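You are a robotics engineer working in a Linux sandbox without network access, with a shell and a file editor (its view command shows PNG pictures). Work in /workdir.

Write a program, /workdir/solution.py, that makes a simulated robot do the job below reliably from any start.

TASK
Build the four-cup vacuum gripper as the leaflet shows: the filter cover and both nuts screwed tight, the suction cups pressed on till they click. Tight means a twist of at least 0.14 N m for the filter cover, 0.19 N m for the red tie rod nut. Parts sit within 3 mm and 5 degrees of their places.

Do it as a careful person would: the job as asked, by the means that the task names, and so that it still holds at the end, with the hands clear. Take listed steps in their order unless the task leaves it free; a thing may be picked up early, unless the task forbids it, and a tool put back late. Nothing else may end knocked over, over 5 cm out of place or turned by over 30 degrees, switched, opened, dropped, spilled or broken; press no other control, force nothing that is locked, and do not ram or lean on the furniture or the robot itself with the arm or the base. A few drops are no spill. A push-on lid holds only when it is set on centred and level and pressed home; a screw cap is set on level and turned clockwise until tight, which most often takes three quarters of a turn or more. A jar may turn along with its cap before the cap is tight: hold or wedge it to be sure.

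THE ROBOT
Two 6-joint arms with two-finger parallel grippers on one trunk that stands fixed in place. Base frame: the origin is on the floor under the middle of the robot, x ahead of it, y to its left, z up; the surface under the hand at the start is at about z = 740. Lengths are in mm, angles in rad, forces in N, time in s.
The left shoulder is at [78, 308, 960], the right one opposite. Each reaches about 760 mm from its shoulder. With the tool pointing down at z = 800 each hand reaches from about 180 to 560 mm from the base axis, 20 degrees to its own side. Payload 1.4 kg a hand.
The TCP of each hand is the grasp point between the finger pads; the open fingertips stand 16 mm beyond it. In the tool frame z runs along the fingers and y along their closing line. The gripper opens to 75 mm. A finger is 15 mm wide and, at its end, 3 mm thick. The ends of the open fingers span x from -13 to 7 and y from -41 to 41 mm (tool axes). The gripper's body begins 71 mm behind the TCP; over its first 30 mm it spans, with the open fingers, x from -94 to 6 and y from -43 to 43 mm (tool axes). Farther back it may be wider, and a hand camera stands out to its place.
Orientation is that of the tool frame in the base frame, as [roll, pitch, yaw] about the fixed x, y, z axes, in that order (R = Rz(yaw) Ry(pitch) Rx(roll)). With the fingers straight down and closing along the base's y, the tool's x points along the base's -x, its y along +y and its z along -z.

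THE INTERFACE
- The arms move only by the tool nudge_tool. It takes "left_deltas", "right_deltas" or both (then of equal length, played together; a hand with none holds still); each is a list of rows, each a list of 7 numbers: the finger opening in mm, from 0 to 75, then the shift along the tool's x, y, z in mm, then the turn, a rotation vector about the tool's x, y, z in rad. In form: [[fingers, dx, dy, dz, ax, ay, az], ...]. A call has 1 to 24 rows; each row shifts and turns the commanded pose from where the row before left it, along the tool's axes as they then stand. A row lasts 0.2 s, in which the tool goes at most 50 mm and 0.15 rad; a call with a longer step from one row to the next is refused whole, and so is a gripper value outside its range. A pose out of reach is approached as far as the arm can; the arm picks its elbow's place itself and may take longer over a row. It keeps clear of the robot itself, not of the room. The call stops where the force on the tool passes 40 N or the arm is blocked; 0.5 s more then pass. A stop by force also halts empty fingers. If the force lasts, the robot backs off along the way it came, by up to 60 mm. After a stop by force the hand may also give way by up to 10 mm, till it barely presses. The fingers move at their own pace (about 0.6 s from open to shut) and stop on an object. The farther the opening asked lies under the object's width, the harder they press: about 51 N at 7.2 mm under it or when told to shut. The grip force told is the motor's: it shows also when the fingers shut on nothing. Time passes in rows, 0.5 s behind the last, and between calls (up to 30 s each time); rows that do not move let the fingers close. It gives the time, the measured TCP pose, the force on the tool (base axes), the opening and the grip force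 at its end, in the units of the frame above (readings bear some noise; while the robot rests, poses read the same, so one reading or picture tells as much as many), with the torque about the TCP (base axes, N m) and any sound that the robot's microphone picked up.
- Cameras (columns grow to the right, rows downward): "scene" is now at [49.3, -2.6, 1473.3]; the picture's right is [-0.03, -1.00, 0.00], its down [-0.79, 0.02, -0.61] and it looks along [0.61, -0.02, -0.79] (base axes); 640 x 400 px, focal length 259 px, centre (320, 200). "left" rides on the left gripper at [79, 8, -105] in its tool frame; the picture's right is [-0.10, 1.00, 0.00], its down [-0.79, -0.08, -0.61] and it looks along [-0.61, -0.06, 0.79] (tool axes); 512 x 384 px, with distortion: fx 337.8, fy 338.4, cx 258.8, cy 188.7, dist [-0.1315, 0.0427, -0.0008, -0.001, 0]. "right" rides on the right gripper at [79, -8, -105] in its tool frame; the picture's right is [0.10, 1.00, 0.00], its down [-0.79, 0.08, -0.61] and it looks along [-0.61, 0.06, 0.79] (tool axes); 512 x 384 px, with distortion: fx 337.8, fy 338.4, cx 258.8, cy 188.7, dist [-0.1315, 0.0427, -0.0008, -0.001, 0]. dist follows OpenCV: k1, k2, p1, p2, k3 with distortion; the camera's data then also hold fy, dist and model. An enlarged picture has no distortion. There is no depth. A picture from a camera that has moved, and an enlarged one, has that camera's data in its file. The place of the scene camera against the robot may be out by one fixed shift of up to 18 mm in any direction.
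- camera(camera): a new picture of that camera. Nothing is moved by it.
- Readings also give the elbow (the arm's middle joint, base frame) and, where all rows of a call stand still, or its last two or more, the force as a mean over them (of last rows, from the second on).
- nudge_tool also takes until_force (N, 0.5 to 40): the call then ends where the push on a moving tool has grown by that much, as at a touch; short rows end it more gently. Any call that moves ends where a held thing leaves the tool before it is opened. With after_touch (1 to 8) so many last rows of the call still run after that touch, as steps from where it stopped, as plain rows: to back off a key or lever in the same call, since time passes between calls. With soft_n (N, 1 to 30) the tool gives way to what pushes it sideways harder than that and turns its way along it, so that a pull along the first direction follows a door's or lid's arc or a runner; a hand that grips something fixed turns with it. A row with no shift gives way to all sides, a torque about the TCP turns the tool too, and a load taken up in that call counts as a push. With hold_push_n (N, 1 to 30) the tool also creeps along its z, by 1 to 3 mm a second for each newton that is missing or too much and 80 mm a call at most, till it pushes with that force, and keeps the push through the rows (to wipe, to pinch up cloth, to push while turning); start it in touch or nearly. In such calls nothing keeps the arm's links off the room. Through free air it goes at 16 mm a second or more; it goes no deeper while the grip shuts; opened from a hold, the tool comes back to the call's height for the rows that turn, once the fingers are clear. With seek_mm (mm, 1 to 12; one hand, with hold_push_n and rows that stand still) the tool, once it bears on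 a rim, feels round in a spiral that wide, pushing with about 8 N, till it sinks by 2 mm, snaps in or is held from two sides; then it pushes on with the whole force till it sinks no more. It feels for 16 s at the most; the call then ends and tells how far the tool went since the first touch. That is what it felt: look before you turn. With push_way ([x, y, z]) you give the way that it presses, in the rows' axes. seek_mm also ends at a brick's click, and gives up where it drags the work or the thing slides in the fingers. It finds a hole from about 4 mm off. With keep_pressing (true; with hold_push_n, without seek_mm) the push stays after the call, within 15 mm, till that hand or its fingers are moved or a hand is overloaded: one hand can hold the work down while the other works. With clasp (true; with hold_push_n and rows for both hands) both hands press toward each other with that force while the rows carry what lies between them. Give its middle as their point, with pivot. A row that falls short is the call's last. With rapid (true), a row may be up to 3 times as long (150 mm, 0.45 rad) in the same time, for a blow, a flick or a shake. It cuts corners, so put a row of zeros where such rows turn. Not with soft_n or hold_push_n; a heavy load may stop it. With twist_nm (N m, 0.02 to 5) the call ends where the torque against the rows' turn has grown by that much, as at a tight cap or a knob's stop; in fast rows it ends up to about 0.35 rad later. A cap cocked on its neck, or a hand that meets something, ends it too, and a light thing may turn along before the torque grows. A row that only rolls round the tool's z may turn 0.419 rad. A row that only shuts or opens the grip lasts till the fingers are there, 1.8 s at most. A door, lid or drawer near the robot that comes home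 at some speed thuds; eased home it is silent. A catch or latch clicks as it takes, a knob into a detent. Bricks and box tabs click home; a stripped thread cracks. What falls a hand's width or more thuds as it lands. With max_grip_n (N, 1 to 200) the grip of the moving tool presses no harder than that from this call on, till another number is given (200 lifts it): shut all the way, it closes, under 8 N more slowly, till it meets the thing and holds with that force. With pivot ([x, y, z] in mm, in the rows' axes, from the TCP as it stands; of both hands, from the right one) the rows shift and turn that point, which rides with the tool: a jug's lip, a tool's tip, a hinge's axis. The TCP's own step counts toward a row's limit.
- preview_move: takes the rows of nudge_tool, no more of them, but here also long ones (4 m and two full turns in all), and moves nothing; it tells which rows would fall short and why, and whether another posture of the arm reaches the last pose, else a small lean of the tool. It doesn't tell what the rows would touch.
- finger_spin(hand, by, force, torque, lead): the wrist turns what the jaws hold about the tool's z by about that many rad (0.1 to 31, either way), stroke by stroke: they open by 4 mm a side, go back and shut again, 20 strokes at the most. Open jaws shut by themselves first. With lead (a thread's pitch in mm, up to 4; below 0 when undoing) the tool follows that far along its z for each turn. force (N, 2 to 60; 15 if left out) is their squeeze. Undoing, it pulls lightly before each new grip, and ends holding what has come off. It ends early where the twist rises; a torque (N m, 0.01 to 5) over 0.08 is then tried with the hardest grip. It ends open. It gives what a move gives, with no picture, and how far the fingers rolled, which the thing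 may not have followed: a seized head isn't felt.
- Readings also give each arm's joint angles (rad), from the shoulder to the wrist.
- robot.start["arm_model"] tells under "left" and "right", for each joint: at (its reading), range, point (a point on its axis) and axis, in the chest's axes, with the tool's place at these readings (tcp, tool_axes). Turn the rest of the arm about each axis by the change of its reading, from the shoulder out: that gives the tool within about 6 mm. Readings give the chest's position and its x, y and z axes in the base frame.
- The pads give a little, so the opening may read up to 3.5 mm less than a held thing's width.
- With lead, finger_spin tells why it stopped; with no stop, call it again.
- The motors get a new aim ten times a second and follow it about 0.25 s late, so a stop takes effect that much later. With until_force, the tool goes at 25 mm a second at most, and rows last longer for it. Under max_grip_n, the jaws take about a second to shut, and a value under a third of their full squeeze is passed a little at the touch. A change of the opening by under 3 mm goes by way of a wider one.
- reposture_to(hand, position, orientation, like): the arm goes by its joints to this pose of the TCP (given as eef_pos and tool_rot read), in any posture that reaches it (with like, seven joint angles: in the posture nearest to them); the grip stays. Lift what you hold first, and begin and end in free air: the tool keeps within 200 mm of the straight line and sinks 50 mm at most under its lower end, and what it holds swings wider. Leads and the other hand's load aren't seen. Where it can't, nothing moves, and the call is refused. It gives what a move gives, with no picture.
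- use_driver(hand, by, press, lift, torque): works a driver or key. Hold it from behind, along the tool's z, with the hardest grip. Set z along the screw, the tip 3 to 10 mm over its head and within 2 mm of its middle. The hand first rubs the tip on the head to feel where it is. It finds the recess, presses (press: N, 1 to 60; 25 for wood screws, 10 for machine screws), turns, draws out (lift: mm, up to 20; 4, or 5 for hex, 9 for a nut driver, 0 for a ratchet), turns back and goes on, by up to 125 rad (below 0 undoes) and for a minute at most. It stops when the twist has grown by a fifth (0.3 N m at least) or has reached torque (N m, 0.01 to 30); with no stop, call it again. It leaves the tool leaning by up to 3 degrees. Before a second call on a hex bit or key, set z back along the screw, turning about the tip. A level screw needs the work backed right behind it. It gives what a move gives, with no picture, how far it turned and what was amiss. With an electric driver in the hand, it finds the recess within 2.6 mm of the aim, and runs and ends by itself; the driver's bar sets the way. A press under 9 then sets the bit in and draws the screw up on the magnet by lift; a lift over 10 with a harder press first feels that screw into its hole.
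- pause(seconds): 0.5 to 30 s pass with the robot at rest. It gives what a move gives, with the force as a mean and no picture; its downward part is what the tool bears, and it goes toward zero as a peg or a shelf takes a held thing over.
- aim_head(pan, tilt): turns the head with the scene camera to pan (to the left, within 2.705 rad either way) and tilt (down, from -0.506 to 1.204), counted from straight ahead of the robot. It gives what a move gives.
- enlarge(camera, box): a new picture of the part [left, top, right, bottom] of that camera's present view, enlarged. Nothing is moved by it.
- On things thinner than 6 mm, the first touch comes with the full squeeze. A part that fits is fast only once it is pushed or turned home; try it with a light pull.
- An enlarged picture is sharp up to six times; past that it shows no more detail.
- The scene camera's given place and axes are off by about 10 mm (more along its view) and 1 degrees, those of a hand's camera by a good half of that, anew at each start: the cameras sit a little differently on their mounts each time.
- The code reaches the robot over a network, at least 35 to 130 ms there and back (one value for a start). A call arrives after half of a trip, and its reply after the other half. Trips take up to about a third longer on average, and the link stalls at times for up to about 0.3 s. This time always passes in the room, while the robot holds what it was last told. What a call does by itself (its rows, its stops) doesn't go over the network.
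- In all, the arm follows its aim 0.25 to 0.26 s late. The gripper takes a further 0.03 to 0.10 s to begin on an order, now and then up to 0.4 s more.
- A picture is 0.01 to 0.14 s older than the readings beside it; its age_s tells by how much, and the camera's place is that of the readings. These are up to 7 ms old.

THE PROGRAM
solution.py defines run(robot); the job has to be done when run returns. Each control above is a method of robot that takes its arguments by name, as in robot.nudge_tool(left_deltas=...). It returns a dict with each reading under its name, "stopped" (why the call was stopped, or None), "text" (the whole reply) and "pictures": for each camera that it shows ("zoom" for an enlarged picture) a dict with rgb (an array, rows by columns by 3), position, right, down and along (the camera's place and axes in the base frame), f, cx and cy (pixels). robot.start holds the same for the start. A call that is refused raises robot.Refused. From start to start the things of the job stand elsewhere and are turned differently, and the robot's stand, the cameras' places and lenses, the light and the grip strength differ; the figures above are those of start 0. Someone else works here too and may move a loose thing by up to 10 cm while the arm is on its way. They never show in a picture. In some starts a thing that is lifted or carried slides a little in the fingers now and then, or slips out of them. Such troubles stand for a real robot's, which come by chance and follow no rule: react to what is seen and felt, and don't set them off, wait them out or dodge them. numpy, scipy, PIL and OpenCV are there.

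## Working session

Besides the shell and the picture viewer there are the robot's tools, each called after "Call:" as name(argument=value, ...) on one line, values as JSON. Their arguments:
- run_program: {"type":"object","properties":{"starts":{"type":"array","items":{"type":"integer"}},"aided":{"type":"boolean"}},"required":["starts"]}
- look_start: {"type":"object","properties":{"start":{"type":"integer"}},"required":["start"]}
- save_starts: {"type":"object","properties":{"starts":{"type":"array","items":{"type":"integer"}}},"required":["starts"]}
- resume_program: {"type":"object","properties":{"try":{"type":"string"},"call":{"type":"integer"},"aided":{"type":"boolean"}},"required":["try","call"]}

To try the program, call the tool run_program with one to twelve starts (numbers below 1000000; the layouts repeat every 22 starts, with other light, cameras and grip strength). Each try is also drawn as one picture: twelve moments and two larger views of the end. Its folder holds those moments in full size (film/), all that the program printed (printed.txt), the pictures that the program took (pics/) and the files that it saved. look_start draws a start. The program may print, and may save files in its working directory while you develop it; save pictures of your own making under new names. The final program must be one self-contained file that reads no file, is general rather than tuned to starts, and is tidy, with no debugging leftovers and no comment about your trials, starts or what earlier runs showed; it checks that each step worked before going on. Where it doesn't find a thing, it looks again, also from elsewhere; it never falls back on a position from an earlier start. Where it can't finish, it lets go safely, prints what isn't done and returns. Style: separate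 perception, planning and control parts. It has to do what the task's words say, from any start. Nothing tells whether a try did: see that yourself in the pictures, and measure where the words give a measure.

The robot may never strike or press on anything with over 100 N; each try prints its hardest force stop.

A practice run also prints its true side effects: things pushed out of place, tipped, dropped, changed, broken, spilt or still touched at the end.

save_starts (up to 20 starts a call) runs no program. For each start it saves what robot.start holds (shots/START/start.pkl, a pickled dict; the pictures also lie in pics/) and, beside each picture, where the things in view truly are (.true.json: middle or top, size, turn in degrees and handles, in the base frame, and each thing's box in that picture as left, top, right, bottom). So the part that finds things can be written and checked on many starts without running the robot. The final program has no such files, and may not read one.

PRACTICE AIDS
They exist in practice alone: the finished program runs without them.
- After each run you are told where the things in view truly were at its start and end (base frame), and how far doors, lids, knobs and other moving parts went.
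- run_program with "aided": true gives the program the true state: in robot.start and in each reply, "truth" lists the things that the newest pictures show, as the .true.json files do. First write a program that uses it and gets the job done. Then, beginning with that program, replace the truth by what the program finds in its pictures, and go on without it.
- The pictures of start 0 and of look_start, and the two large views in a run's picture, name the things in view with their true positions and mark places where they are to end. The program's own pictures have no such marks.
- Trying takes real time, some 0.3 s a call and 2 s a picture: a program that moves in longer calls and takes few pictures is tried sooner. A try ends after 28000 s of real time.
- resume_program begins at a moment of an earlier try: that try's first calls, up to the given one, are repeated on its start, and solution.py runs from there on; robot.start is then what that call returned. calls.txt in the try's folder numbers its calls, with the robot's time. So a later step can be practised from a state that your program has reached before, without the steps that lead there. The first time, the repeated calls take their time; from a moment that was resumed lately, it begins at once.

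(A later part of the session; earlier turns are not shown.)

Call:
run_program(starts=[0,2,3,5,6,7,10,11,12,17,18,19], aided=true)

```text
start 0: the program ran to its end; ended at 403 s after 254 calls; force stops 0; side effects: none; picture: runs/021_start0/film.png
truly, at the start (base frame, mm): gripper flange middle [449.0, -29.0, 796.0], turned -165.0 degrees; filter element middle [622.0, 58.0, 753.0], turned -39.0 degrees; spacer tube middle [571.0, 125.0, 762.0], turned 28.0 degrees; spacer tube middle [487.0, 123.0, 762.0], turned -123.0 degrees; carrier bar middle [525.0, 474.0, 763.0], turned -43.0 degrees; keeper bar middle [475.0, 332.0, 752.0], turned 176.0 degrees; cup plunger middle [433.0, -136.0, 770.0], turned -142.0 degrees; coil spring middle [389.0, 81.0, 750.0], turned -13.0 degrees; cup plunger middle [278.0, -405.0, 770.0], turned -85.0 degrees; coil spring middle [304.0, -65.0, 750.0], turned 106.0 degrees; cup plunger middle [297.0, -280.0, 770.0], turned 113.0 degrees; coil spring middle [338.0, -439.0, 758.0], turned 68.0 degrees; cup plunger middle [477.0, -484.0, 770.0], turned 157.0 degrees; filter cover middle [292.0, 153.0, 752.0], turned -176.0 degrees; red tie rod nut middle [290.0, -200.0, 755.0], turned -68.0 degrees; red tie rod nut middle [355.0, -272.0, 763.0], turned 15.0 degrees
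truly, at the end (base frame, mm): gripper flange middle [311.0, 23.0, 796.0], turned -92.0 degrees; filter element middle [311.0, 23.0, 773.0], turned 124.0 degrees; spacer tube middle [571.0, 125.0, 762.0], turned 28.0 degrees; spacer tube middle [487.0, 123.0, 762.0], turned -123.0 degrees; carrier bar middle [525.0, 474.0, 763.0], turned -43.0 degrees; keeper bar middle [475.0, 332.0, 752.0], turned 176.0 degrees; coil spring middle [695.0, -357.0, 750.0], turned -87.0 degrees; cup plunger middle [433.0, -136.0, 770.0], turned -142.0 degrees; coil spring middle [389.0, 81.0, 750.0], turned -13.0 degrees; cup plunger middle [278.0, -405.0, 770.0], turned -85.0 degrees; coil spring middle [431.0, 93.0, 750.0], turned -60.0 degrees; cup plunger middle [297.0, -280.0, 770.0], turned 113.0 degrees; coil spring middle [338.0, -439.0, 758.0], turned 68.0 degrees; cup plunger middle [477.0, -484.0, 770.0], turned 157.0 degrees; filter cover middle [311.0, 23.0, 784.0], turned 31.0 degrees; red tie rod nut middle [290.0, -200.0, 755.0], turned -68.0 degrees
Setback: the filter cover is not where it was.
Setback: the hand has no room to turn the filter cover.
Setback: the hand has no room to turn the filter cover.
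Setback: the hand has no room to turn the filter cover.
Setback: the hand has no room to turn the filter cover.
Setback: the hand has no room to turn the filter cover.
This step has failed too often.
Not done: filter cover, spacer, spacer, carrier bar, spring, spring, spring, spring, plunger, plunger, plunger, plunger, keeper bar, nut, nut, suction cup, suction cup, suction cup, suction cup.

start 2: the program ran to its end; ended at 409 s after 312 calls; force stops 0; side effects: none; picture: runs/021_start2/film.png
truly, at the start (base frame, mm): gripper flange middle [486.0, 67.0, 796.0], turned -92.0 degrees; filter element middle [296.0, 188.0, 753.0], turned -68.0 degrees; spacer tube middle [514.0, 315.0, 770.0], turned 30.0 degrees; spacer tube middle [638.0, 262.0, 762.0], turned -132.0 degrees; carrier bar middle [480.0, 465.0, 766.0], turned 18.0 degrees; keeper bar middle [581.0, 76.0, 744.0], turned 92.0 degrees; coil spring middle [575.0, -276.0, 758.0], turned 162.0 degrees; cup plunger middle [503.0, -341.0, 778.0], turned -1.0 degrees; coil spring middle [440.0, -300.0, 758.0], turned -83.0 degrees; cup plunger middle [571.0, -164.0, 778.0], turned -179.0 degrees; coil spring middle [317.0, -391.0, 749.0], turned 178.0 degrees; cup plunger middle [357.0, -163.0, 758.0], turned 6.0 degrees; coil spring middle [627.0, -58.0, 750.0], turned -88.0 degrees; cup plunger middle [440.0, -384.0, 770.0], turned -42.0 degrees; filter cover middle [319.0, 75.0, 752.0], turned -43.0 degrees; red tie rod nut middle [405.0, -67.0, 755.0], turned 96.0 degrees
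truly, at the end (base frame, mm): gripper flange middle [345.0, 48.0, 796.0], turned -121.0 degrees; filter element middle [344.0, 48.0, 773.0], turned -83.0 degrees; spacer tube middle [514.0, 315.0, 770.0], turned 30.0 degrees; spacer tube middle [638.0, 262.0, 762.0], turned -132.0 degrees; carrier bar middle [480.0, 465.0, 766.0], turned 18.0 degrees; keeper bar middle [581.0, 76.0, 744.0], turned 92.0 degrees; coil spring middle [575.0, -276.0, 758.0], turned 162.0 degrees; cup plunger middle [503.0, -341.0, 778.0], turned -1.0 degrees; coil spring middle [440.0, -300.0, 758.0], turned -83.0 degrees; cup plunger middle [571.0, -164.0, 778.0], turned -179.0 degrees; coil spring middle [317.0, -391.0, 749.0], turned 178.0 degrees; cup plunger middle [357.0, -163.0, 758.0], turned 6.0 degrees; coil spring middle [627.0, -58.0, 750.0], turned -88.0 degrees; cup plunger middle [440.0, -384.0, 770.0], turned -42.0 degrees; filter cover middle [345.0, 48.0, 784.0], turned -104.0 degrees; red tie rod nut middle [405.0, -67.0, 755.0], turned 96.0 degrees
Setback: the fingers missed the flange.
Setback: the fingers missed the flange.
Setback: the fingers missed the flange.
Setback: the fingers missed the flange.
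Setback: the hand has no room to turn the filter cover.
Setback: the hand has no room to turn the filter cover.
Setback: the hand has no room to turn the filter cover.
Setback: the hand has no room to turn the filter cover.
Setback: the hand has no room to turn the filter cover.
This step has failed too often.
Not done: filter cover, spacer, spacer, carrier bar, spring, spring, spring, spring, plunger, plunger, plunger, plunger, keeper bar, nut, nut, suction cup, suction cup, suction cup, suction cup.

start 3: the program ran to its end; ended at 346 s after 217 calls; force stops 0; side effects: none; picture: runs/021_start3/film.png
truly, at the start (base frame, mm): gripper flange middle [547.0, 50.0, 796.0], turned -90.0 degrees; filter element middle [447.0, 548.0, 753.0], turned 22.0 degrees; spacer tube middle [696.0, 62.0, 762.0], turned -7.0 degrees; spacer tube middle [540.0, 561.0, 762.0], turned 101.0 degrees; carrier bar middle [499.0, 439.0, 766.0], turned -1.0 degrees; keeper bar middle [404.0, 267.0, 752.0], turned 66.0 degrees; coil spring middle [457.0, -88.0, 750.0], turned 137.0 degrees; cup plunger middle [629.0, 69.0, 770.0], turned -28.0 degrees; coil spring middle [298.0, -92.0, 750.0], turned 137.0 degrees; cup plunger middle [646.0, -50.0, 770.0], turned -52.0 degrees; coil spring middle [432.0, -178.0, 758.0], turned -169.0 degrees; cup plunger middle [413.0, -249.0, 778.0], turned 145.0 degrees; coil spring middle [364.0, -325.0, 758.0], turned -141.0 degrees; cup plunger middle [527.0, -384.0, 770.0], turned -2.0 degrees; filter cover middle [515.0, 189.0, 752.0], turned 41.0 degrees; red tie rod nut middle [373.0, -38.0, 755.0], turned 166.0 degrees
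truly, at the end (base frame, mm): gripper flange middle [371.0, -16.0, 796.0], turned -110.0 degrees; filter element middle [371.0, -17.0, 773.0], turned -69.0 degrees; spacer tube middle [696.0, 62.0, 762.0], turned -7.0 degrees; spacer tube middle [540.0, 561.0, 762.0], turned 101.0 degrees; carrier bar middle [499.0, 439.0, 766.0], turned -1.0 degrees; keeper bar middle [404.0, 267.0, 752.0], turned 66.0 degrees; coil spring middle [457.0, -88.0, 750.0], turned 137.0 degrees; cup plunger middle [629.0, 69.0, 770.0], turned -28.0 degrees; coil spring middle [464.0, 161.0, 750.0], turned 62.0 degrees; cup plunger middle [646.0, -50.0, 770.0], turned -52.0 degrees; coil spring middle [432.0, -178.0, 758.0], turned -169.0 degrees; cup plunger middle [413.0, -249.0, 778.0], turned 145.0 degrees; coil spring middle [364.0, -325.0, 758.0], turned -141.0 degrees; cup plunger middle [527.0, -384.0, 770.0], turned -2.0 degrees; filter cover middle [371.0, -16.0, 784.0], turned -73.0 degrees; red tie rod nut middle [424.0, 181.0, 755.0], turned 136.0 degrees
Setback: the hand has no room to turn the filter cover.
Setback: the hand has no room to turn the filter cover.
Setback: the hand has no room to turn the filter cover.
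Setback: the hand has no room to turn the filter cover.
Setback: the hand has no room to turn the filter cover.
This step has failed too often.
Not done: filter cover, spacer, spacer, carrier bar, spring, spring, spring, spring, plunger, plunger, plunger, plunger, keeper bar, nut, nut, suction cup, suction cup, suction cup, suction cup.

start 5: the program ran to its end; ended at 301 s after 226 calls; force stops 0; side effects: none; picture: runs/021_start5/film.png
truly, at the start (base frame, mm): gripper flange middle [432.0, -20.0, 796.0], turned -89.0 degrees; filter element middle [293.0, 40.0, 753.0], turned -61.0 degrees; spacer tube middle [568.0, 65.0, 762.0], turned -19.0 degrees; spacer tube middle [267.0, -33.0, 762.0], turned 58.0 degrees; carrier bar middle [442.0, 370.0, 766.0], turned -5.0 degrees; keeper bar middle [351.0, 262.0, 752.0], turned -176.0 degrees; coil spring middle [499.0, -557.0, 750.0], turned 86.0 degrees; cup plunger middle [440.0, -349.0, 778.0], turned -173.0 degrees; coil spring middle [656.0, -362.0, 750.0], turned -56.0 degrees; cup plunger middle [361.0, -456.0, 778.0], turned 18.0 degrees; coil spring middle [530.0, -410.0, 758.0], turned -141.0 degrees; cup plunger middle [591.0, -122.0, 770.0], turned 58.0 degrees; coil spring middle [224.0, -428.0, 750.0], turned 102.0 degrees; cup plunger middle [632.0, -495.0, 770.0], turned 18.0 degrees; filter cover middle [326.0, 96.0, 752.0], turned 53.0 degrees; red tie rod nut middle [275.0, -291.0, 763.0], turned 76.0 degrees
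truly, at the end (base frame, mm): gripper flange middle [396.0, 39.0, 796.0], turned 90.0 degrees; filter element middle [396.0, 39.0, 773.0], turned -47.0 degrees; spacer tube middle [568.0, 65.0, 762.0], turned -19.0 degrees; spacer tube middle [267.0, -33.0, 762.0], turned 58.0 degrees; carrier bar middle [442.0, 370.0, 766.0], turned -5.0 degrees; keeper bar middle [351.0, 262.0, 752.0], turned -176.0 degrees; coil spring middle [499.0, -557.0, 750.0], turned 86.0 degrees; cup plunger middle [440.0, -349.0, 778.0], turned -173.0 degrees; coil spring middle [656.0, -362.0, 750.0], turned -56.0 degrees; cup plunger middle [361.0, -456.0, 778.0], turned 18.0 degrees; coil spring middle [530.0, -410.0, 758.0], turned -141.0 degrees; cup plunger middle [591.0, -122.0, 770.0], turned 58.0 degrees; coil spring middle [224.0, -428.0, 750.0], turned 102.0 degrees; cup plunger middle [632.0, -495.0, 770.0], turned 18.0 degrees; filter cover middle [396.0, 39.0, 784.0], turned 151.0 degrees; red tie rod nut middle [275.0, -291.0, 763.0], turned 76.0 degrees
Setback: the hand has no room to turn the filter cover.
Setback: the hand has no room to turn the filter cover.
Setback: the hand has no room to turn the filter cover.
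Setback: the hand has no room to turn the filter cover.
Setback: the hand has no room to turn the filter cover.
This step has failed too often.
Not done: filter cover, spacer, spacer, carrier bar, spring, spring, spring, spring, plunger, plunger, plunger, plunger, keeper bar, nut, nut, suction cup, suction cup, suction cup, suction cup.

start 6: the program ran to its end; ended at 347 s after 214 calls; force stops 0; side effects: none; picture: runs/021_start6/film.png
truly, at the start (base frame, mm): gripper flange middle [454.0, 159.0, 796.0], turned -88.0 degrees; filter element middle [515.0, 493.0, 761.0], turned -154.0 degrees; spacer tube middle [447.0, 535.0, 770.0], turned -16.0 degrees; spacer tube middle [499.0, 570.0, 770.0], turned -92.0 degrees; carrier bar middle [457.0, 674.0, 758.0], turned -160.0 degrees; keeper bar middle [335.0, 419.0, 752.0], turned 85.0 degrees; coil spring middle [302.0, 229.0, 750.0], turned 27.0 degrees; cup plunger middle [303.0, 12.0, 770.0], turned -106.0 degrees; coil spring middle [529.0, -171.0, 758.0], turned 64.0 degrees; cup plunger middle [352.0, 161.0, 770.0], turned -44.0 degrees; cup plunger middle [384.0, -133.0, 778.0], turned -37.0 degrees; coil spring middle [650.0, -279.0, 750.0], turned -99.0 degrees; cup plunger middle [482.0, -360.0, 770.0], turned -35.0 degrees; filter cover middle [574.0, 219.0, 752.0], turned 31.0 degrees; red tie rod nut middle [428.0, -75.0, 763.0], turned 33.0 degrees; red tie rod nut middle [473.0, -7.0, 755.0], turned 94.0 degrees
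truly, at the end (base frame, mm): gripper flange middle [410.0, 144.0, 796.0], turned -110.0 degrees; filter element middle [410.0, 144.0, 773.0], turned 86.0 degrees; spacer tube middle [447.0, 535.0, 770.0], turned -16.0 degrees; spacer tube middle [499.0, 570.0, 770.0], turned -92.0 degrees; carrier bar middle [457.0, 674.0, 758.0], turned -160.0 degrees; keeper bar middle [335.0, 419.0, 752.0], turned 85.0 degrees; coil spring middle [302.0, 229.0, 750.0], turned 27.0 degrees; cup plunger middle [303.0, 12.0, 770.0], turned -106.0 degrees; coil spring middle [529.0, -171.0, 758.0], turned 64.0 degrees; cup plunger middle [558.0, 317.0, 750.0], turned 27.0 degrees; coil spring middle [534.0, -291.0, 749.0], turned 0.0 degrees; cup plunger middle [384.0, -133.0, 778.0], turned -37.0 degrees; coil spring middle [650.0, -279.0, 750.0], turned -99.0 degrees; cup plunger middle [482.0, -360.0, 770.0], turned -35.0 degrees; filter cover middle [410.0, 144.0, 784.0], turned 76.0 degrees; red tie rod nut middle [428.0, -75.0, 763.0], turned 33.0 degrees
Setback: the plunger is not where it was.
Setback: the hand has no room to turn the filter cover.
Setback: the hand has no room to turn the filter cover.
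Setback: the hand has no room to turn the filter cover.
Setback: the hand has no room to turn the filter cover.
Setback: the hand has no room to turn the filter cover.
This step has failed too often.
Not done: filter cover, spacer, spacer, carrier bar, spring, spring, spring, spring, plunger, plunger, plunger, plunger, keeper bar, nut, nut, suction cup, suction cup, suction cup, suction cup.

start 7: the program ran to its end; ended at 326 s after 247 calls; force stops 0; side effects: none; picture: runs/021_start7/film.png
truly, at the start (base frame, mm): gripper flange middle [446.0, 91.0, 796.0], turned 13.0 degrees; spacer tube middle [431.0, 485.0, 762.0], turned -79.0 degrees; spacer tube middle [598.0, 266.0, 770.0], turned -98.0 degrees; carrier bar middle [545.0, 406.0, 766.0], turned -178.0 degrees; keeper bar middle [485.0, 358.0, 752.0], turned 1.0 degrees; coil spring middle [338.0, -58.0, 750.0], turned 94.0 degrees; cup plunger middle [396.0, -126.0, 770.0], turned 75.0 degrees; coil spring middle [576.0, -419.0, 750.0], turned 40.0 degrees; cup plunger middle [421.0, -322.0, 778.0], turned -52.0 degrees; coil spring middle [365.0, -306.0, 758.0], turned -166.0 degrees; cup plunger middle [479.0, -95.0, 770.0], turned 10.0 degrees; coil spring middle [340.0, -97.0, 750.0], turned -173.0 degrees; cup plunger middle [595.0, -42.0, 770.0], turned 90.0 degrees; filter cover middle [550.0, -20.0, 752.0], turned 174.0 degrees; red tie rod nut middle [442.0, -45.0, 755.0], turned -142.0 degrees; red tie rod nut middle [642.0, -19.0, 755.0], turned 4.0 degrees
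truly, at the end (base frame, mm): gripper flange middle [361.0, 119.0, 796.0], turned -110.0 degrees; spacer tube middle [431.0, 485.0, 762.0], turned -79.0 degrees; spacer tube middle [598.0, 266.0, 770.0], turned -98.0 degrees; carrier bar middle [545.0, 406.0, 766.0], turned -178.0 degrees; keeper bar middle [485.0, 358.0, 752.0], turned 1.0 degrees; coil spring middle [338.0, -58.0, 750.0], turned 94.0 degrees; cup plunger middle [396.0, -126.0, 770.0], turned 75.0 degrees; coil spring middle [576.0, -419.0, 750.0], turned 40.0 degrees; cup plunger middle [421.0, -322.0, 778.0], turned -52.0 degrees; coil spring middle [365.0, -306.0, 758.0], turned -166.0 degrees; cup plunger middle [479.0, -95.0, 770.0], turned 10.0 degrees; coil spring middle [340.0, -97.0, 750.0], turned -173.0 degrees; cup plunger middle [595.0, -42.0, 770.0], turned 90.0 degrees; filter cover middle [361.0, 119.0, 784.0], turned -104.0 degrees; red tie rod nut middle [442.0, -45.0, 755.0], turned -142.0 degrees; red tie rod nut middle [642.0, -19.0, 755.0], turned 4.0 degrees
Setback: the hand has no room to turn the filter cover.
Setback: the hand has no room to turn the filter cover.
Setback: the hand has no room to turn the filter cover.
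Setback: the hand has no room to turn the filter cover.
Setback: the hand has no room to turn the filter cover.
This step has failed too often.
Not done: filter cover, spacer, spacer, carrier bar, spring, spring, spring, spring, plunger, plunger, plunger, plunger, keeper bar, nut, nut, suction cup, suction cup, suction cup, suction cup.

start 10: the program ran to its end; ended at 334 s after 264 calls; force stops 0; side effects: none; picture: runs/021_start10/film.png
truly, at the start (base frame, mm): gripper flange middle [498.0, 125.0, 796.0], turned -137.0 degrees; filter element middle [450.0, 290.0, 753.0], turned 180.0 degrees; spacer tube middle [583.0, 328.0, 762.0], turned -89.0 degrees; spacer tube middle [531.0, 419.0, 770.0], turned -84.0 degrees; carrier bar middle [394.0, 580.0, 766.0], turned 30.0 degrees; keeper bar middle [400.0, 460.0, 752.0], turned 0.0 degrees; coil spring middle [355.0, -247.0, 758.0], turned 140.0 degrees; cup plunger middle [404.0, -28.0, 770.0], turned -36.0 degrees; coil spring middle [468.0, -315.0, 750.0], turned -163.0 degrees; cup plunger middle [293.0, 21.0, 770.0], turned 136.0 degrees; coil spring middle [355.0, -108.0, 758.0], turned -114.0 degrees; cup plunger middle [235.0, -180.0, 770.0], turned 9.0 degrees; coil spring middle [406.0, -328.0, 750.0], turned -138.0 degrees; cup plunger middle [493.0, -31.0, 770.0], turned -60.0 degrees; filter cover middle [277.0, 173.0, 752.0], turned 50.0 degrees; red tie rod nut middle [303.0, -153.0, 763.0], turned -134.0 degrees
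truly, at the end (base frame, mm): gripper flange middle [370.0, 155.0, 796.0], turned -80.0 degrees; filter element middle [370.0, 155.0, 773.0], turned -151.0 degrees; spacer tube middle [583.0, 328.0, 762.0], turned -89.0 degrees; spacer tube middle [531.0, 419.0, 770.0], turned -84.0 degrees; carrier bar middle [394.0, 580.0, 766.0], turned 30.0 degrees; keeper bar middle [400.0, 460.0, 752.0], turned 0.0 degrees; coil spring middle [355.0, -247.0, 758.0], turned 140.0 degrees; cup plunger middle [404.0, -28.0, 770.0], turned -36.0 degrees; coil spring middle [468.0, -315.0, 750.0], turned -163.0 degrees; cup plunger middle [293.0, 21.0, 770.0], turned 136.0 degrees; coil spring middle [355.0, -108.0, 758.0], turned -114.0 degrees; cup plunger middle [235.0, -180.0, 770.0], turned 9.0 degrees; coil spring middle [406.0, -328.0, 750.0], turned -138.0 degrees; cup plunger middle [493.0, -31.0, 770.0], turned -60.0 degrees; filter cover middle [370.0, 155.0, 784.0], turned 137.0 degrees; red tie rod nut middle [303.0, -153.0, 763.0], turned -134.0 degrees
Setback: the filter element is not where it was.
Setback: the hand has no room to turn the filter cover.
Setback: the hand has no room to turn the filter cover.
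Setback: the hand has no room to turn the filter cover.
Setback: the hand has no room to turn the filter cover.
Setback: the hand has no room to turn the filter cover.
This step has failed too often.
Not done: filter cover, spacer, spacer, carrier bar, spring, spring, spring, spring, plunger, plunger, plunger, plunger, keeper bar, nut, nut, suction cup, suction cup, suction cup, suction cup.

start 11: the program ran to its end; ended at 280 s after 196 calls; force stops 0; side effects: none; picture: runs/021_start11/film.png
truly, at the start (base frame, mm): gripper flange middle [569.0, 106.0, 796.0], turned 56.0 degrees; filter element middle [437.0, 59.0, 753.0], turned -145.0 degrees; spacer tube middle [485.0, -34.0, 762.0], turned -28.0 degrees; spacer tube middle [626.0, 279.0, 762.0], turned -26.0 degrees; carrier bar middle [405.0, 495.0, 764.0], turned 156.0 degrees; keeper bar middle [423.0, 362.0, 752.0], turned 1.0 degrees; coil spring middle [564.0, -158.0, 758.0], turned -98.0 degrees; cup plunger middle [476.0, -426.0, 770.0], turned -49.0 degrees; coil spring middle [325.0, -410.0, 750.0], turned -65.0 degrees; cup plunger middle [384.0, -63.0, 770.0], turned 39.0 degrees; coil spring middle [682.0, -409.0, 750.0], turned -105.0 degrees; cup plunger middle [519.0, -413.0, 770.0], turned 7.0 degrees; coil spring middle [549.0, -248.0, 758.0], turned 89.0 degrees; cup plunger middle [643.0, -343.0, 770.0], turned -157.0 degrees; filter cover middle [421.0, 138.0, 752.0], turned -88.0 degrees; red tie rod nut middle [510.0, -95.0, 755.0], turned 116.0 degrees
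truly, at the end (base frame, mm): gripper flange middle [313.0, 115.0, 796.0], turned 78.0 degrees; filter element middle [314.0, 115.0, 773.0], turned -146.0 degrees; spacer tube middle [485.0, -34.0, 762.0], turned -28.0 degrees; spacer tube middle [626.0, 279.0, 762.0], turned -26.0 degrees; carrier bar middle [405.0, 495.0, 764.0], turned 156.0 degrees; keeper bar middle [423.0, 362.0, 752.0], turned 1.0 degrees; coil spring middle [564.0, -158.0, 758.0], turned -98.0 degrees; cup plunger middle [476.0, -426.0, 770.0], turned -49.0 degrees; coil spring middle [325.0, -410.0, 750.0], turned -65.0 degrees; cup plunger middle [384.0, -63.0, 770.0], turned 39.0 degrees; coil spring middle [682.0, -409.0, 750.0], turned -105.0 degrees; cup plunger middle [519.0, -413.0, 770.0], turned 7.0 degrees; coil spring middle [549.0, -248.0, 758.0], turned 89.0 degrees; cup plunger middle [643.0, -343.0, 770.0], turned -157.0 degrees; filter cover middle [313.0, 115.0, 784.0], turned -128.0 degrees; red tie rod nut middle [510.0, -95.0, 755.0], turned 116.0 degrees
Setback: the hand has no room to turn the filter cover.
Setback: the hand has no room to turn the filter cover.
Setback: the hand has no room to turn the filter cover.
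Setback: the hand has no room to turn the filter cover.
Setback: the hand has no room to turn the filter cover.
This step has failed too often.
Not done: filter cover, spacer, spacer, carrier bar, spring, spring, spring, spring, plunger, plunger, plunger, plunger, keeper bar, nut, nut, suction cup, suction cup, suction cup, suction cup.

start 12: the program ran to its end; ended at 415 s after 288 calls; force stops 0; side effects: none; picture: runs/021_start12/film.png
truly, at the start (base frame, mm): gripper flange middle [546.0, 159.0, 796.0], turned -49.0 degrees; filter element middle [661.0, 365.0, 753.0], turned -68.0 degrees; spacer tube middle [464.0, 369.0, 770.0], turned 109.0 degrees; spacer tube middle [531.0, 365.0, 770.0], turned 105.0 degrees; carrier bar middle [478.0, 632.0, 758.0], turned -146.0 degrees; keeper bar middle [500.0, 410.0, 752.0], turned 0.0 degrees; coil spring middle [435.0, -57.0, 750.0], turned 84.0 degrees; cup plunger middle [548.0, -399.0, 770.0], turned 129.0 degrees; coil spring middle [550.0, -293.0, 758.0], turned -76.0 degrees; cup plunger middle [427.0, -193.0, 778.0], turned 101.0 degrees; coil spring middle [442.0, -6.0, 750.0], turned -11.0 degrees; cup plunger middle [651.0, -15.0, 770.0], turned 3.0 degrees; coil spring middle [593.0, 21.0, 750.0], turned 116.0 degrees; cup plunger middle [405.0, -286.0, 778.0], turned 76.0 degrees; filter cover middle [592.0, 320.0, 760.0], turned -162.0 degrees; red tie rod nut middle [362.0, -181.0, 763.0], turned 85.0 degrees
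truly, at the end (base frame, mm): gripper flange middle [365.0, 133.0, 796.0], turned -110.0 degrees; filter element middle [365.0, 132.0, 773.0], turned -83.0 degrees; spacer tube middle [464.0, 369.0, 770.0], turned 109.0 degrees; spacer tube middle [531.0, 365.0, 770.0], turned 105.0 degrees; carrier bar middle [478.0, 632.0, 758.0], turned -146.0 degrees; keeper bar middle [500.0, 410.0, 752.0], turned 0.0 degrees; cup plunger middle [548.0, -399.0, 770.0], turned 129.0 degrees; cup plunger middle [427.0, -193.0, 778.0], turned 101.0 degrees; cup plunger middle [651.0, -15.0, 770.0], turned 3.0 degrees; coil spring middle [593.0, 21.0, 750.0], turned 116.0 degrees; cup plunger middle [405.0, -286.0, 778.0], turned 76.0 degrees; filter cover middle [365.0, 133.0, 784.0], turned -114.0 degrees; red tie rod nut middle [362.0, -181.0, 763.0], turned 85.0 degrees; red tie rod nut middle [581.0, -25.0, 755.0], turned -95.0 degrees; suction cup middle [373.0, -382.0, 752.0], turned -37.0 degrees; suction cup middle [581.0, -100.0, 760.0], turned -117.0 degrees
Setback: the fingers missed the flange.
Setback: the fingers missed the flange.
Setback: the fingers missed the flange.
Setback: the fingers missed the flange.
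Setback: the hand has no room to turn the filter cover.
Setback: the hand has no room to turn the filter cover.
Setback: the hand has no room to turn the filter cover.
Setback: the hand has no room to turn the filter cover.
Setback: the hand has no room to turn the filter cover.
This step has failed too often.
Not done: filter cover, spacer, spacer, carrier bar, spring, spring, spring, spring, plunger, plunger, plunger, plunger, keeper bar, nut, nut, suction cup, suction cup, suction cup, suction cup.

start 17: the program ran to its end; ended at 391 s after 261 calls; force stops 0; side effects: none; picture: runs/021_start17/film.png
truly, at the start (base frame, mm): gripper flange middle [455.0, -57.0, 796.0], turned -150.0 degrees; filter element middle [343.0, 472.0, 753.0], turned 94.0 degrees; spacer tube middle [338.0, 89.0, 762.0], turned -96.0 degrees; spacer tube middle [252.0, 198.0, 770.0], turned -81.0 degrees; carrier bar middle [388.0, 343.0, 766.0], turned -8.0 degrees; keeper bar middle [406.0, 256.0, 752.0], turned -2.0 degrees; coil spring middle [657.0, -271.0, 750.0], turned 165.0 degrees; cup plunger middle [305.0, 7.0, 770.0], turned -99.0 degrees; coil spring middle [260.0, -2.0, 750.0], turned 120.0 degrees; cup plunger middle [296.0, -468.0, 770.0], turned -117.0 degrees; coil spring middle [290.0, -120.0, 750.0], turned -93.0 degrees; cup plunger middle [300.0, -220.0, 778.0], turned -1.0 degrees; coil spring middle [306.0, -347.0, 758.0], turned -8.0 degrees; cup plunger middle [293.0, -399.0, 778.0], turned -159.0 degrees; filter cover middle [429.0, 71.0, 752.0], turned 86.0 degrees; red tie rod nut middle [302.0, -161.0, 755.0], turned -87.0 degrees
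truly, at the end (base frame, mm): gripper flange middle [394.0, -36.0, 796.0], turned 110.0 degrees; spacer tube middle [257.0, -63.0, 762.0], turned 159.0 degrees; spacer tube middle [252.0, 198.0, 770.0], turned -81.0 degrees; carrier bar middle [388.0, 343.0, 766.0], turned -8.0 degrees; keeper bar middle [406.0, 256.0, 752.0], turned -2.0 degrees; coil spring middle [657.0, -271.0, 750.0], turned 165.0 degrees; cup plunger middle [305.0, 7.0, 770.0], turned -99.0 degrees; coil spring middle [260.0, -2.0, 750.0], turned 120.0 degrees; cup plunger middle [296.0, -468.0, 770.0], turned -117.0 degrees; coil spring middle [290.0, -120.0, 750.0], turned -93.0 degrees; cup plunger middle [300.0, -220.0, 778.0], turned -1.0 degrees; coil spring middle [306.0, -347.0, 758.0], turned -8.0 degrees; cup plunger middle [293.0, -399.0, 778.0], turned -159.0 degrees; filter cover middle [394.0, -36.0, 784.0], turned 61.0 degrees; red tie rod nut middle [302.0, -161.0, 755.0], turned -87.0 degrees; red tie rod nut middle [614.0, -215.0, 755.0], turned 20.0 degrees
Setback: the hand has no room to turn the filter cover.
Setback: the hand has no room to turn the filter cover.
Setback: the hand has no room to turn the filter cover.
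Setback: the hand has no room to turn the filter cover.
Setback: the hand has no room to turn the filter cover.
This step has failed too often.
Not done: filter cover, spacer, spacer, carrier bar, spring, spring, spring, spring, plunger, plunger, plunger, plunger, keeper bar, nut, nut, suction cup, suction cup, suction cup, suction cup.

start 18: the program ran to its end; ended at 348 s after 220 calls; force stops 0; side effects: none; picture: runs/021_start18/film.png
truly, at the start (base frame, mm): gripper flange middle [497.0, -18.0, 796.0], turned -134.0 degrees; filter element middle [267.0, 298.0, 761.0], turned 158.0 degrees; spacer tube middle [213.0, 234.0, 762.0], turned -45.0 degrees; spacer tube middle [250.0, 34.0, 762.0], turned 70.0 degrees; carrier bar middle [381.0, 507.0, 763.0], turned 126.0 degrees; keeper bar middle [497.0, 293.0, 752.0], turned -1.0 degrees; coil spring middle [573.0, -158.0, 750.0], turned 53.0 degrees; cup plunger middle [356.0, -82.0, 770.0], turned -63.0 degrees; coil spring middle [243.0, -9.0, 750.0], turned -154.0 degrees; cup plunger middle [300.0, -432.0, 770.0], turned -158.0 degrees; coil spring middle [274.0, -130.0, 750.0], turned 45.0 degrees; cup plunger middle [355.0, -401.0, 778.0], turned -140.0 degrees; coil spring middle [366.0, -470.0, 750.0], turned -78.0 degrees; cup plunger middle [269.0, -194.0, 778.0], turned -115.0 degrees; filter cover middle [346.0, 105.0, 752.0], turned 12.0 degrees; red tie rod nut middle [356.0, -347.0, 763.0], turned 82.0 degrees
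truly, at the end (base frame, mm): gripper flange middle [362.0, 95.0, 796.0], turned -90.0 degrees; filter element middle [362.0, 96.0, 773.0], turned 158.0 degrees; spacer tube middle [213.0, 234.0, 762.0], turned -45.0 degrees; spacer tube middle [250.0, 34.0, 762.0], turned 70.0 degrees; carrier bar middle [381.0, 507.0, 763.0], turned 126.0 degrees; keeper bar middle [497.0, 293.0, 752.0], turned -1.0 degrees; coil spring middle [573.0, -158.0, 750.0], turned 53.0 degrees; cup plunger middle [356.0, -82.0, 770.0], turned -63.0 degrees; coil spring middle [243.0, -9.0, 750.0], turned -154.0 degrees; cup plunger middle [300.0, -432.0, 770.0], turned -158.0 degrees; coil spring middle [274.0, -130.0, 750.0], turned 45.0 degrees; cup plunger middle [355.0, -401.0, 778.0], turned -140.0 degrees; coil spring middle [366.0, -470.0, 750.0], turned -78.0 degrees; cup plunger middle [269.0, -194.0, 778.0], turned -115.0 degrees; filter cover middle [362.0, 95.0, 784.0], turned -164.0 degrees; red tie rod nut middle [356.0, -347.0, 763.0], turned 82.0 degrees
Setback: the arm was stopped on its way: stopped in row 16 (left hand): the held thing left the tool; the commanded pose is now the measured one.
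Setback: the hand has no room to turn the filter cover.
Setback: the hand has no room to turn the filter cover.
Setback: the hand has no room to turn the filter cover.
Setback: the hand has no room to turn the filter cover.
Setback: the hand has no room to turn the filter cover.
This step has failed too often.
Not done: filter cover, spacer, spacer, carrier bar, spring, spring, spring, spring, plunger, plunger, plunger, plunger, keeper bar, nut, nut, suction cup, suction cup, suction cup, suction cup.

start 19: the program ran to its end; ended at 314 s after 237 calls; force stops 0; side effects: none; picture: runs/021_start19/film.png
truly, at the start (base frame, mm): gripper flange middle [481.0, 108.0, 796.0], turned -82.0 degrees; filter element middle [631.0, 131.0, 753.0], turned -107.0 degrees; spacer tube middle [515.0, 286.0, 762.0], turned 163.0 degrees; spacer tube middle [447.0, 416.0, 770.0], turned 117.0 degrees; carrier bar middle [454.0, 583.0, 766.0], turned -164.0 degrees; keeper bar middle [491.0, 477.0, 752.0], turned 179.0 degrees; coil spring middle [627.0, 264.0, 750.0], turned 126.0 degrees; cup plunger middle [357.0, -77.0, 778.0], turned -3.0 degrees; cup plunger middle [308.0, -265.0, 778.0], turned -23.0 degrees; coil spring middle [333.0, 99.0, 750.0], turned 23.0 degrees; cup plunger middle [429.0, -326.0, 770.0], turned -108.0 degrees; coil spring middle [363.0, -15.0, 749.0], turned 0.0 degrees; cup plunger middle [473.0, -50.0, 778.0], turned -111.0 degrees; filter cover middle [322.0, 266.0, 752.0], turned -55.0 degrees; red tie rod nut middle [635.0, -113.0, 755.0], turned -36.0 degrees; red tie rod nut middle [378.0, 99.0, 755.0], turned 36.0 degrees
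truly, at the end (base frame, mm): gripper flange middle [481.0, 108.0, 796.0], turned -82.0 degrees; filter element middle [631.0, 131.0, 753.0], turned -107.0 degrees; spacer tube middle [515.0, 286.0, 762.0], turned 163.0 degrees; spacer tube middle [447.0, 416.0, 770.0], turned 117.0 degrees; carrier bar middle [454.0, 583.0, 766.0], turned -164.0 degrees; keeper bar middle [491.0, 477.0, 752.0], turned 179.0 degrees; coil spring middle [627.0, 264.0, 750.0], turned 126.0 degrees; cup plunger middle [357.0, -77.0, 778.0], turned -3.0 degrees; coil spring middle [622.0, -303.0, 750.0], turned -44.0 degrees; cup plunger middle [308.0, -265.0, 778.0], turned -23.0 degrees; coil spring middle [311.0, 220.0, 750.0], turned 98.0 degrees; cup plunger middle [429.0, -326.0, 770.0], turned -108.0 degrees; coil spring middle [363.0, -15.0, 749.0], turned 0.0 degrees; cup plunger middle [473.0, -50.0, 778.0], turned -111.0 degrees; filter cover middle [322.0, 266.0, 752.0], turned -55.0 degrees; red tie rod nut middle [635.0, -113.0, 755.0], turned -36.0 degrees
Setback: the fingers missed the flange.
Setback: the fingers missed the flange.
Setback: the fingers missed the flange.
Setback: the fingers missed the flange.
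Setback: the fingers missed the flange.
This step has failed too often.
Not done: filter element, filter cover, spacer, spacer, carrier bar, spring, spring, spring, spring, plunger, plunger, plunger, plunger, keeper bar, nut, nut, suction cup, suction cup, suction cup, suction cup.
```

```bash
cd /workdir; sed -n '/CHECKPOINT ready/,$p' runs/021_start5/log.txt | cut -c1-260 | head -70
```

```text
[87 128s] CHECKPOINT ready
[87 128s] SITE [410.  50. 740.] 90 []
[87 128s] PLAN flange [446.72  -7.2  796.  ] r3 dir-44 lean0 sl0 op41 > r3 dir135 lean0 sl0 op41 0.0 final
[89 141s] sight flange 0.79 0.82 [ 0.48 -0.    0.01] [-0.1 -0.  -0.1] TRUE[-15.2 -12.9  -0. ] tilt0 yaw-89.0
[92 146s] at grip [ 0.02  0.2  -0.79] [ 0.1 -0.4  0.2]
[95 149s] load 0.73 [-0.32  0.15  0.36] [-0.1 -0.5  0. ] at [-1.07  0.15 10.59] 23.4 TRUE[-15.  -12.4  -2.1] tilt0 yaw-90.0
[98 159s] load 0.71 [ 0.05  0.03 -0.07] [-0.2  0.1 -0.1] at [-1.02  0.18 10.52] 23.4 TRUE[-14.7 -11.7  -1.4] tilt0 yaw90.0
[98 159s] put down 0.0
[105 168s] sight flange 0.73 0.83 [-0.04  0.01  0.41] [0.2 0.1 0. ] TRUE[-13.8 -12.9  -0.4] tilt0 yaw90.0
[105 168s] CHECKPOINT before filter element 0.0
[105 168s] PLAN filter element [306.94  51.4  752.99] l dir0 lean0 sl0 op33 > l dir15 lean0 sl0 op33 0.0 final
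[109 179s] sight filter element 0.78 0.4 [ 0.26 -0.39 -0.65] [ 0. -0.  0.] TRUE[-14.2 -11.    0.7] tilt0 yaw-61.0
[112 184s] at grip [-0.08 -0.7  -0.44] [0.  0.  0.1]
[115 188s] load 0.83 [ 0.57 -0.06 -0.45] [ 0.2 -0.4  0. ] at [-0.44 -0.06  8.2 ] 15.8 TRUE[-13.8 -11.4  -0.3] tilt0 yaw-62.0
[117 191s] assembly 0.77 834 [ 0.63 -0.4   0.35] [-0.  -0.1  0.2] TRUE[-14.2 -12.7  -0.3] tilt0 yaw90.0
[119 193s] assembly 0.74 792 [-0.08  0.42  0.26] [-0.1 -0.1  0.1] TRUE[-14.1 -13.1  -0.3] tilt0 yaw90.0
[120 193s] load 0.97 [ 0.06  0.01 -0.06] [0.1 0.2 0. ] at [-0.38 -0.04  8.14] 15.8 TRUE[-14.8 -13.    0.2] tilt0 yaw-47.0
[123 197s] before 0 0 [-0.16  0.54  1.12] [0. 0. 0.]
[124 199s]   tap [ 1.34 -0.1   8.81] [-0.1 -0.1 -0. ] [-0.3, -0.3, 0.8]
[125 200s]   SHORT filter element 0.0 [0.58 0.52 0.41] [0.2 0.1 0. ] [-1.3, 1.0, 2.6]
[129 205s] assembly 0.75 874 [0.25 0.44 0.55] [-0.  -0.1 -0.1] TRUE[-14.4 -13.5  -0.5] tilt0 yaw90.0
[129 205s] VERIFY filter element -0.3 0.88 TRUE[-14.4 -12.5  -0.5] tilt0 yaw-47.0
[129 205s] CHECKPOINT before filter cover 0.0
[129 205s] PLAN filter cover [339.82 107.47 751.79] l dir-135 lean0 sl0 op48 > l dir30 lean0 sl0 op48 1.0 final
[131 211s] sight filter cover 0.72 0.89 [-0.31 -0.75  0.41] [0.  0.1 0. ] TRUE[-13.5 -10.7  -0.2] tilt0 yaw53.0
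[134 216s] at grip [-0.01  0.13  0.12] [-0.1  0.  -0. ]
[137 220s] load 0.93 [ 0.01 -0.03 -0.28] [ 0.1  0.2 -0. ] at [-0.14 -0.03  8.46] 31.3 TRUE[-14.1 -11.8  -0.9] tilt1 yaw53.0
[140 228s] assembly 0.74 813 [ 0.24 -0.74  0.25] [ 0.  -0.1  0.1] TRUE[-14.6 -12.8  -0.2] tilt0 yaw90.0
[142 230s] assembly 0.74 711 [-0.18 -0.02  0.11] [ 0.  -0.2 -0.1] TRUE[-14.4 -12.7  -0.1] tilt0 yaw90.0
[143 230s] load 0.84 [ 0.09  0.01 -0.1 ] [-0.  0.  0.] at [-0.05 -0.02  8.36] 31.3 TRUE[-14.1 -12.   -0.4] tilt0 yaw-142.0
[146 235s] before 0 0 [-0.82  0.1   2.05] [ 0.3  0.  -0. ]
[147 237s]   tap [-0.24  0.23  4.64] [-0.1 -0.1  0.3] [0.6, 0.5, 3.9]
[148 254s]   seek [-0.36 -0.65  2.68] [-0.3  1.  -0.5] [0.4, 1.0, 6.5] 
[150 260s]   turned 75 [-0.7  -1.86  2.49] [  0.    0.2 -73.5] [-1.9, 1.3, 1.9] -0.01 
[152 262s]   pull [ 0.1 -0.1  0.3] [0. 0. 0.] [-1.5, 1.8, -3.1]
[157 268s] assembly 0.75 558 [-0.82 -1.04  0.27] [-0.1 -0.  -0.3] TRUE[-13.7 -10.8  -0.3] tilt0 yaw90.0
[157 268s] VERIFY filter cover 5.4 0.75 TRUE[-13.7 -10.8   4. ] tilt0 yaw151.0
[157 268s] CHECKPOINT screw filter cover left
[157 268s] SETBACK the hand has no room to turn the filter cover
[175 274s] SURVEY missing [] TRUE[-14.2 -11.6  -0. ] tilt0 yaw90.0
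[175 274s] SETBACK the hand has no room to turn the filter cover
[192 282s] SURVEY missing [] TRUE[-14.2 -11.6  -0. ] tilt0 yaw90.0
[192 282s] SETBACK the hand has no room to turn the filter cover
[209 291s] SURVEY missing [] TRUE[-14.2 -11.6  -0. ] tilt0 yaw90.0
[209 291s] SETBACK the hand has no room to turn the filter cover
[226 299s] SURVEY missing [] TRUE[-14.2 -11.6  -0. ] tilt0 yaw90.0
[226 299s] SETBACK the hand has no room to turn the filter cover
```

```bash
cd /workdir && grep -h -B5 "missed the flange" runs/021_start19/log.txt | cut -c1-220 | head -24; grep -h -B2 "missed the flange" runs/021_start2/log.txt runs/021_start12/log.txt| grep -E "width|at grip" | cut -c1-220; grep -h -A1 "PLAN flange" runs/021_*/log.txt | grep PLAN | cut -c1-200
```

```text
[123 181s] sight spring 0.65 0.49 [-0.13 -0.76  0.13] [-0.5  0.1 -0. ] TRUE[ -2.6 -14.6  -0.1] tilt0 yaw98.0
[123 181s] PLAN flange [485.86 126.31 796.01] l dir-80 lean12 sl12 op41 > l dir-120 lean12 sl12 op41 0.0 final
[126 187s] sight flange 0.76 0.82 [-0.41 -2.06 -0.75] [-0.1 -0.1 -0.3] TRUE[ -4.4 -16.3   0.7] tilt0 yaw-82.0
[129 193s] at grip [0.12 0.14 0.28] [-0.   0.1  0.1]
[130 194s] width 37.5 23.6
[132 197s] SETBACK the fingers missed the flange
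--
[150 202s] SITE [330.  80. 740.] 60 []
[150 202s] PLAN flange [485.51 126.26 796.01] l dir-80 lean12 sl12 op41 > l dir-120 lean12 sl12 op41 0.0 final
[152 215s] sight flange 0.78 0.82 [-0.09 -1.17 -0.78] [-0.1 -0.1 -0.4] TRUE[ -4.4 -17.2   0.8] tilt0 yaw-82.0
[155 221s] at grip [ 0.57  0.16 -0.57] [ 0.2 -0.2  0.1]
[156 222s] width 37.5 23.6
[158 225s] SETBACK the fingers missed the flange
--
[176 230s] SITE [330.  80. 740.] 60 []
[176 230s] PLAN flange [485.35 126.23 796.01] l dir-80 lean12 sl12 op41 > l dir-120 lean12 sl12 op41 0.0 final
[178 244s] sight flange 0.78 0.82 [ 0.19 -0.93 -0.61] [-0.1 -0.  -0.3] TRUE[ -4.5 -17.4   0.6] tilt0 yaw-82.0
[181 249s] at grip [-0.3   0.23 -0.76] [ 0.1  0.1 -0.1]
[182 250s] width 37.5 23.6
[184 253s] SETBACK the fingers missed the flange
--
[202 258s] SITE [330.  80. 740.] 60 []
[202 258s] PLAN flange [485.19 126.24 796.01] l dir-80 lean12 sl12 op41 > l dir-120 lean12 sl12 op41 0.0 final
[204 272s] sight flange 0.77 0.81 [ 0.07 -0.82 -0.85] [-0.1 -0.1 -0.2] TRUE[ -4.2 -17.5   0.8] tilt0 yaw-82.0
[102 165s] at grip [ 0.49 -0.31  0.39] [-0.  -0.1  0. ]
[103 166s] width 37.6 23.6
[125 193s] at grip [ 1.16 -0.55 -0.23] [-0.1 -0.2 -0.3]
[126 194s] width 37.6 23.6
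[148 220s] at grip [ 0.37 -0.07  0.37] [-0.2 -0.1  0.1]
[149 222s] width 37.6 23.6
[171 248s] at grip [ 1.1  -0.37  1.47] [-0.   0.1  0.2]
[172 249s] width 37.6 23.6
[80 139s] at grip [ 0.54  0.13 -0.18] [ 0.  -0.1 -0. ]
[81 140s] width 37.5 23.6
[99 164s] at grip [-0.58  0.41 -0.87] [-0.1  0.1  0. ]
[100 165s] width 37.5 23.6
[118 190s] at grip [-0.15  0.49  0.22] [ 0.  -0.1  0.2]
[119 191s] width 37.5 23.6
[137 216s] at grip [ 0.27  0.26 -0.07] [0.1 0.  0.1]
[138 217s] width 37.5 23.6
[112 204s] PLAN flange [439.69 -33.72 796.  ] l7 dir-61 lean12 sl12 op41 > l7 dir15 lean12 sl12 op41 0.0 final
[108 169s] PLAN flange [509.19 109.16 796.  ] l4 dir-76 lean12 sl12 op41 > l4 dir-20 lean12 sl12 op41 0.0 final
[89 143s] PLAN flange [574.56  99.81 796.  ] l7 dir-19 lean18 sl18 op41 > l7 dir5 lean18 sl18 op41 0.1 final
[75 122s] PLAN flange [542.52 147.06 796.  ] l dir-50 lean12 sl12 op41 > l dir-110 lean12 sl12 op41 0.0 final
[94 148s] PLAN flange [542.65 147.13 796.  ] l dir-50 lean12 sl12 op41 > l dir-110 lean12 sl12 op41 0.0 final
[113 173s] PLAN flange [542.88 147.39 796.  ] l dir-50 lean12 sl12 op41 > l dir-110 lean12 sl12 op41 0.0 final
[132 199s] PLAN flange [542.92 147.41 796.  ] l dir-50 lean12 sl12 op41 > l dir-110 lean12 sl12 op41 0.0 final
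[151 225s] PLAN flange [542.98 147.63 796.  ] l dir-49 lean12 sl12 op41 > l dir-110 lean12 sl12 op41 0.0 final
[111 180s] PLAN flange [447.78 -40.7  796.  ] r5 dir106 lean0 sl0 op41 > r5 dir5 lean0 sl0 op41 0.0 final
[92 172s] PLAN flange [515.86 -12.04 796.  ] l4 dir-73 lean18 sl18 op41 > l4 dir-30 lean18 sl18 op41 0.1 final
[113 194s] PLAN flange [356.77 109.5  796.  ] l9 dir-136 lean0 sl0 op41 > l9 dir-135 lean0 sl0 op41 0.0 final
[123 181s] PLAN flange [485.86 126.31 796.01] l dir-80 lean12 sl12 op41 > l dir-120 lean12 sl12 op41 0.0 final
[150 202s] PLAN flange [485.51 126.26 796.01] l dir-80 lean12 sl12 op41 > l dir-120 lean12 sl12 op41 0.0 final
[176 230s] PLAN flange [485.35 126.23 796.01] l dir-80 lean12 sl12 op41 > l dir-120 lean12 sl12 op41 0.0 final
[202 258s] PLAN flange [485.19 126.24 796.01] l dir-80 lean12 sl12 op41 > l dir-120 lean12 sl12 op41 0.0 final
[228 286s] PLAN flange [485.28 126.26 796.01] l dir-80 lean12 sl12 op41 > l dir-120 lean12 sl12 op41 0.0 final
[97 154s] PLAN flange [492.32  52.06 796.  ] l dir-91 lean12 sl12 op41 > l dir-120 lean12 sl12 op41 0.0 final
[120 174s] PLAN flange [492.01  52.04 796.  ] l dir-91 lean12 sl12 op41 > l dir-120 lean12 sl12 op41 0.0 final
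[143 202s] PLAN flange [491.54  52.   796.  ] l dir-90 lean12 sl12 op41 > l dir-120 lean12 sl12 op41 0.0 final
[166 230s] PLAN flange [491.57  52.01 796.  ] l dir-90 lean12 sl12 op41 > l dir-120 lean12 sl12 op41 0.0 final
[189 258s] PLAN flange [490.98  52.04 796.  ] l dir-91 lean12 sl12 op41 > l dir-120 lean12 sl12 op41 0.0 final
[107 180s] PLAN flange [529.71  44.37 796.  ] l1 dir-75 lean24 sl24 op41 > l1 dir-95 lean24 sl24 op41 0.2 final
[87 128s] PLAN flange [446.72  -7.2  796.  ] r3 dir-44 lean0 sl0 op41 > r3 dir135 lean0 sl0 op41 0.0 final
[103 168s] PLAN flange [455.56 154.42 796.  ] l3 dir-42 lean0 sl0 op41 > l3 dir-65 lean0 sl0 op41 0.0 final
[88 122s] PLAN flange [427.52 100.94 796.  ] l3 dir58 lean0 sl0 op41 > l3 dir-65 lean0 sl0 op41 0.0 final
```

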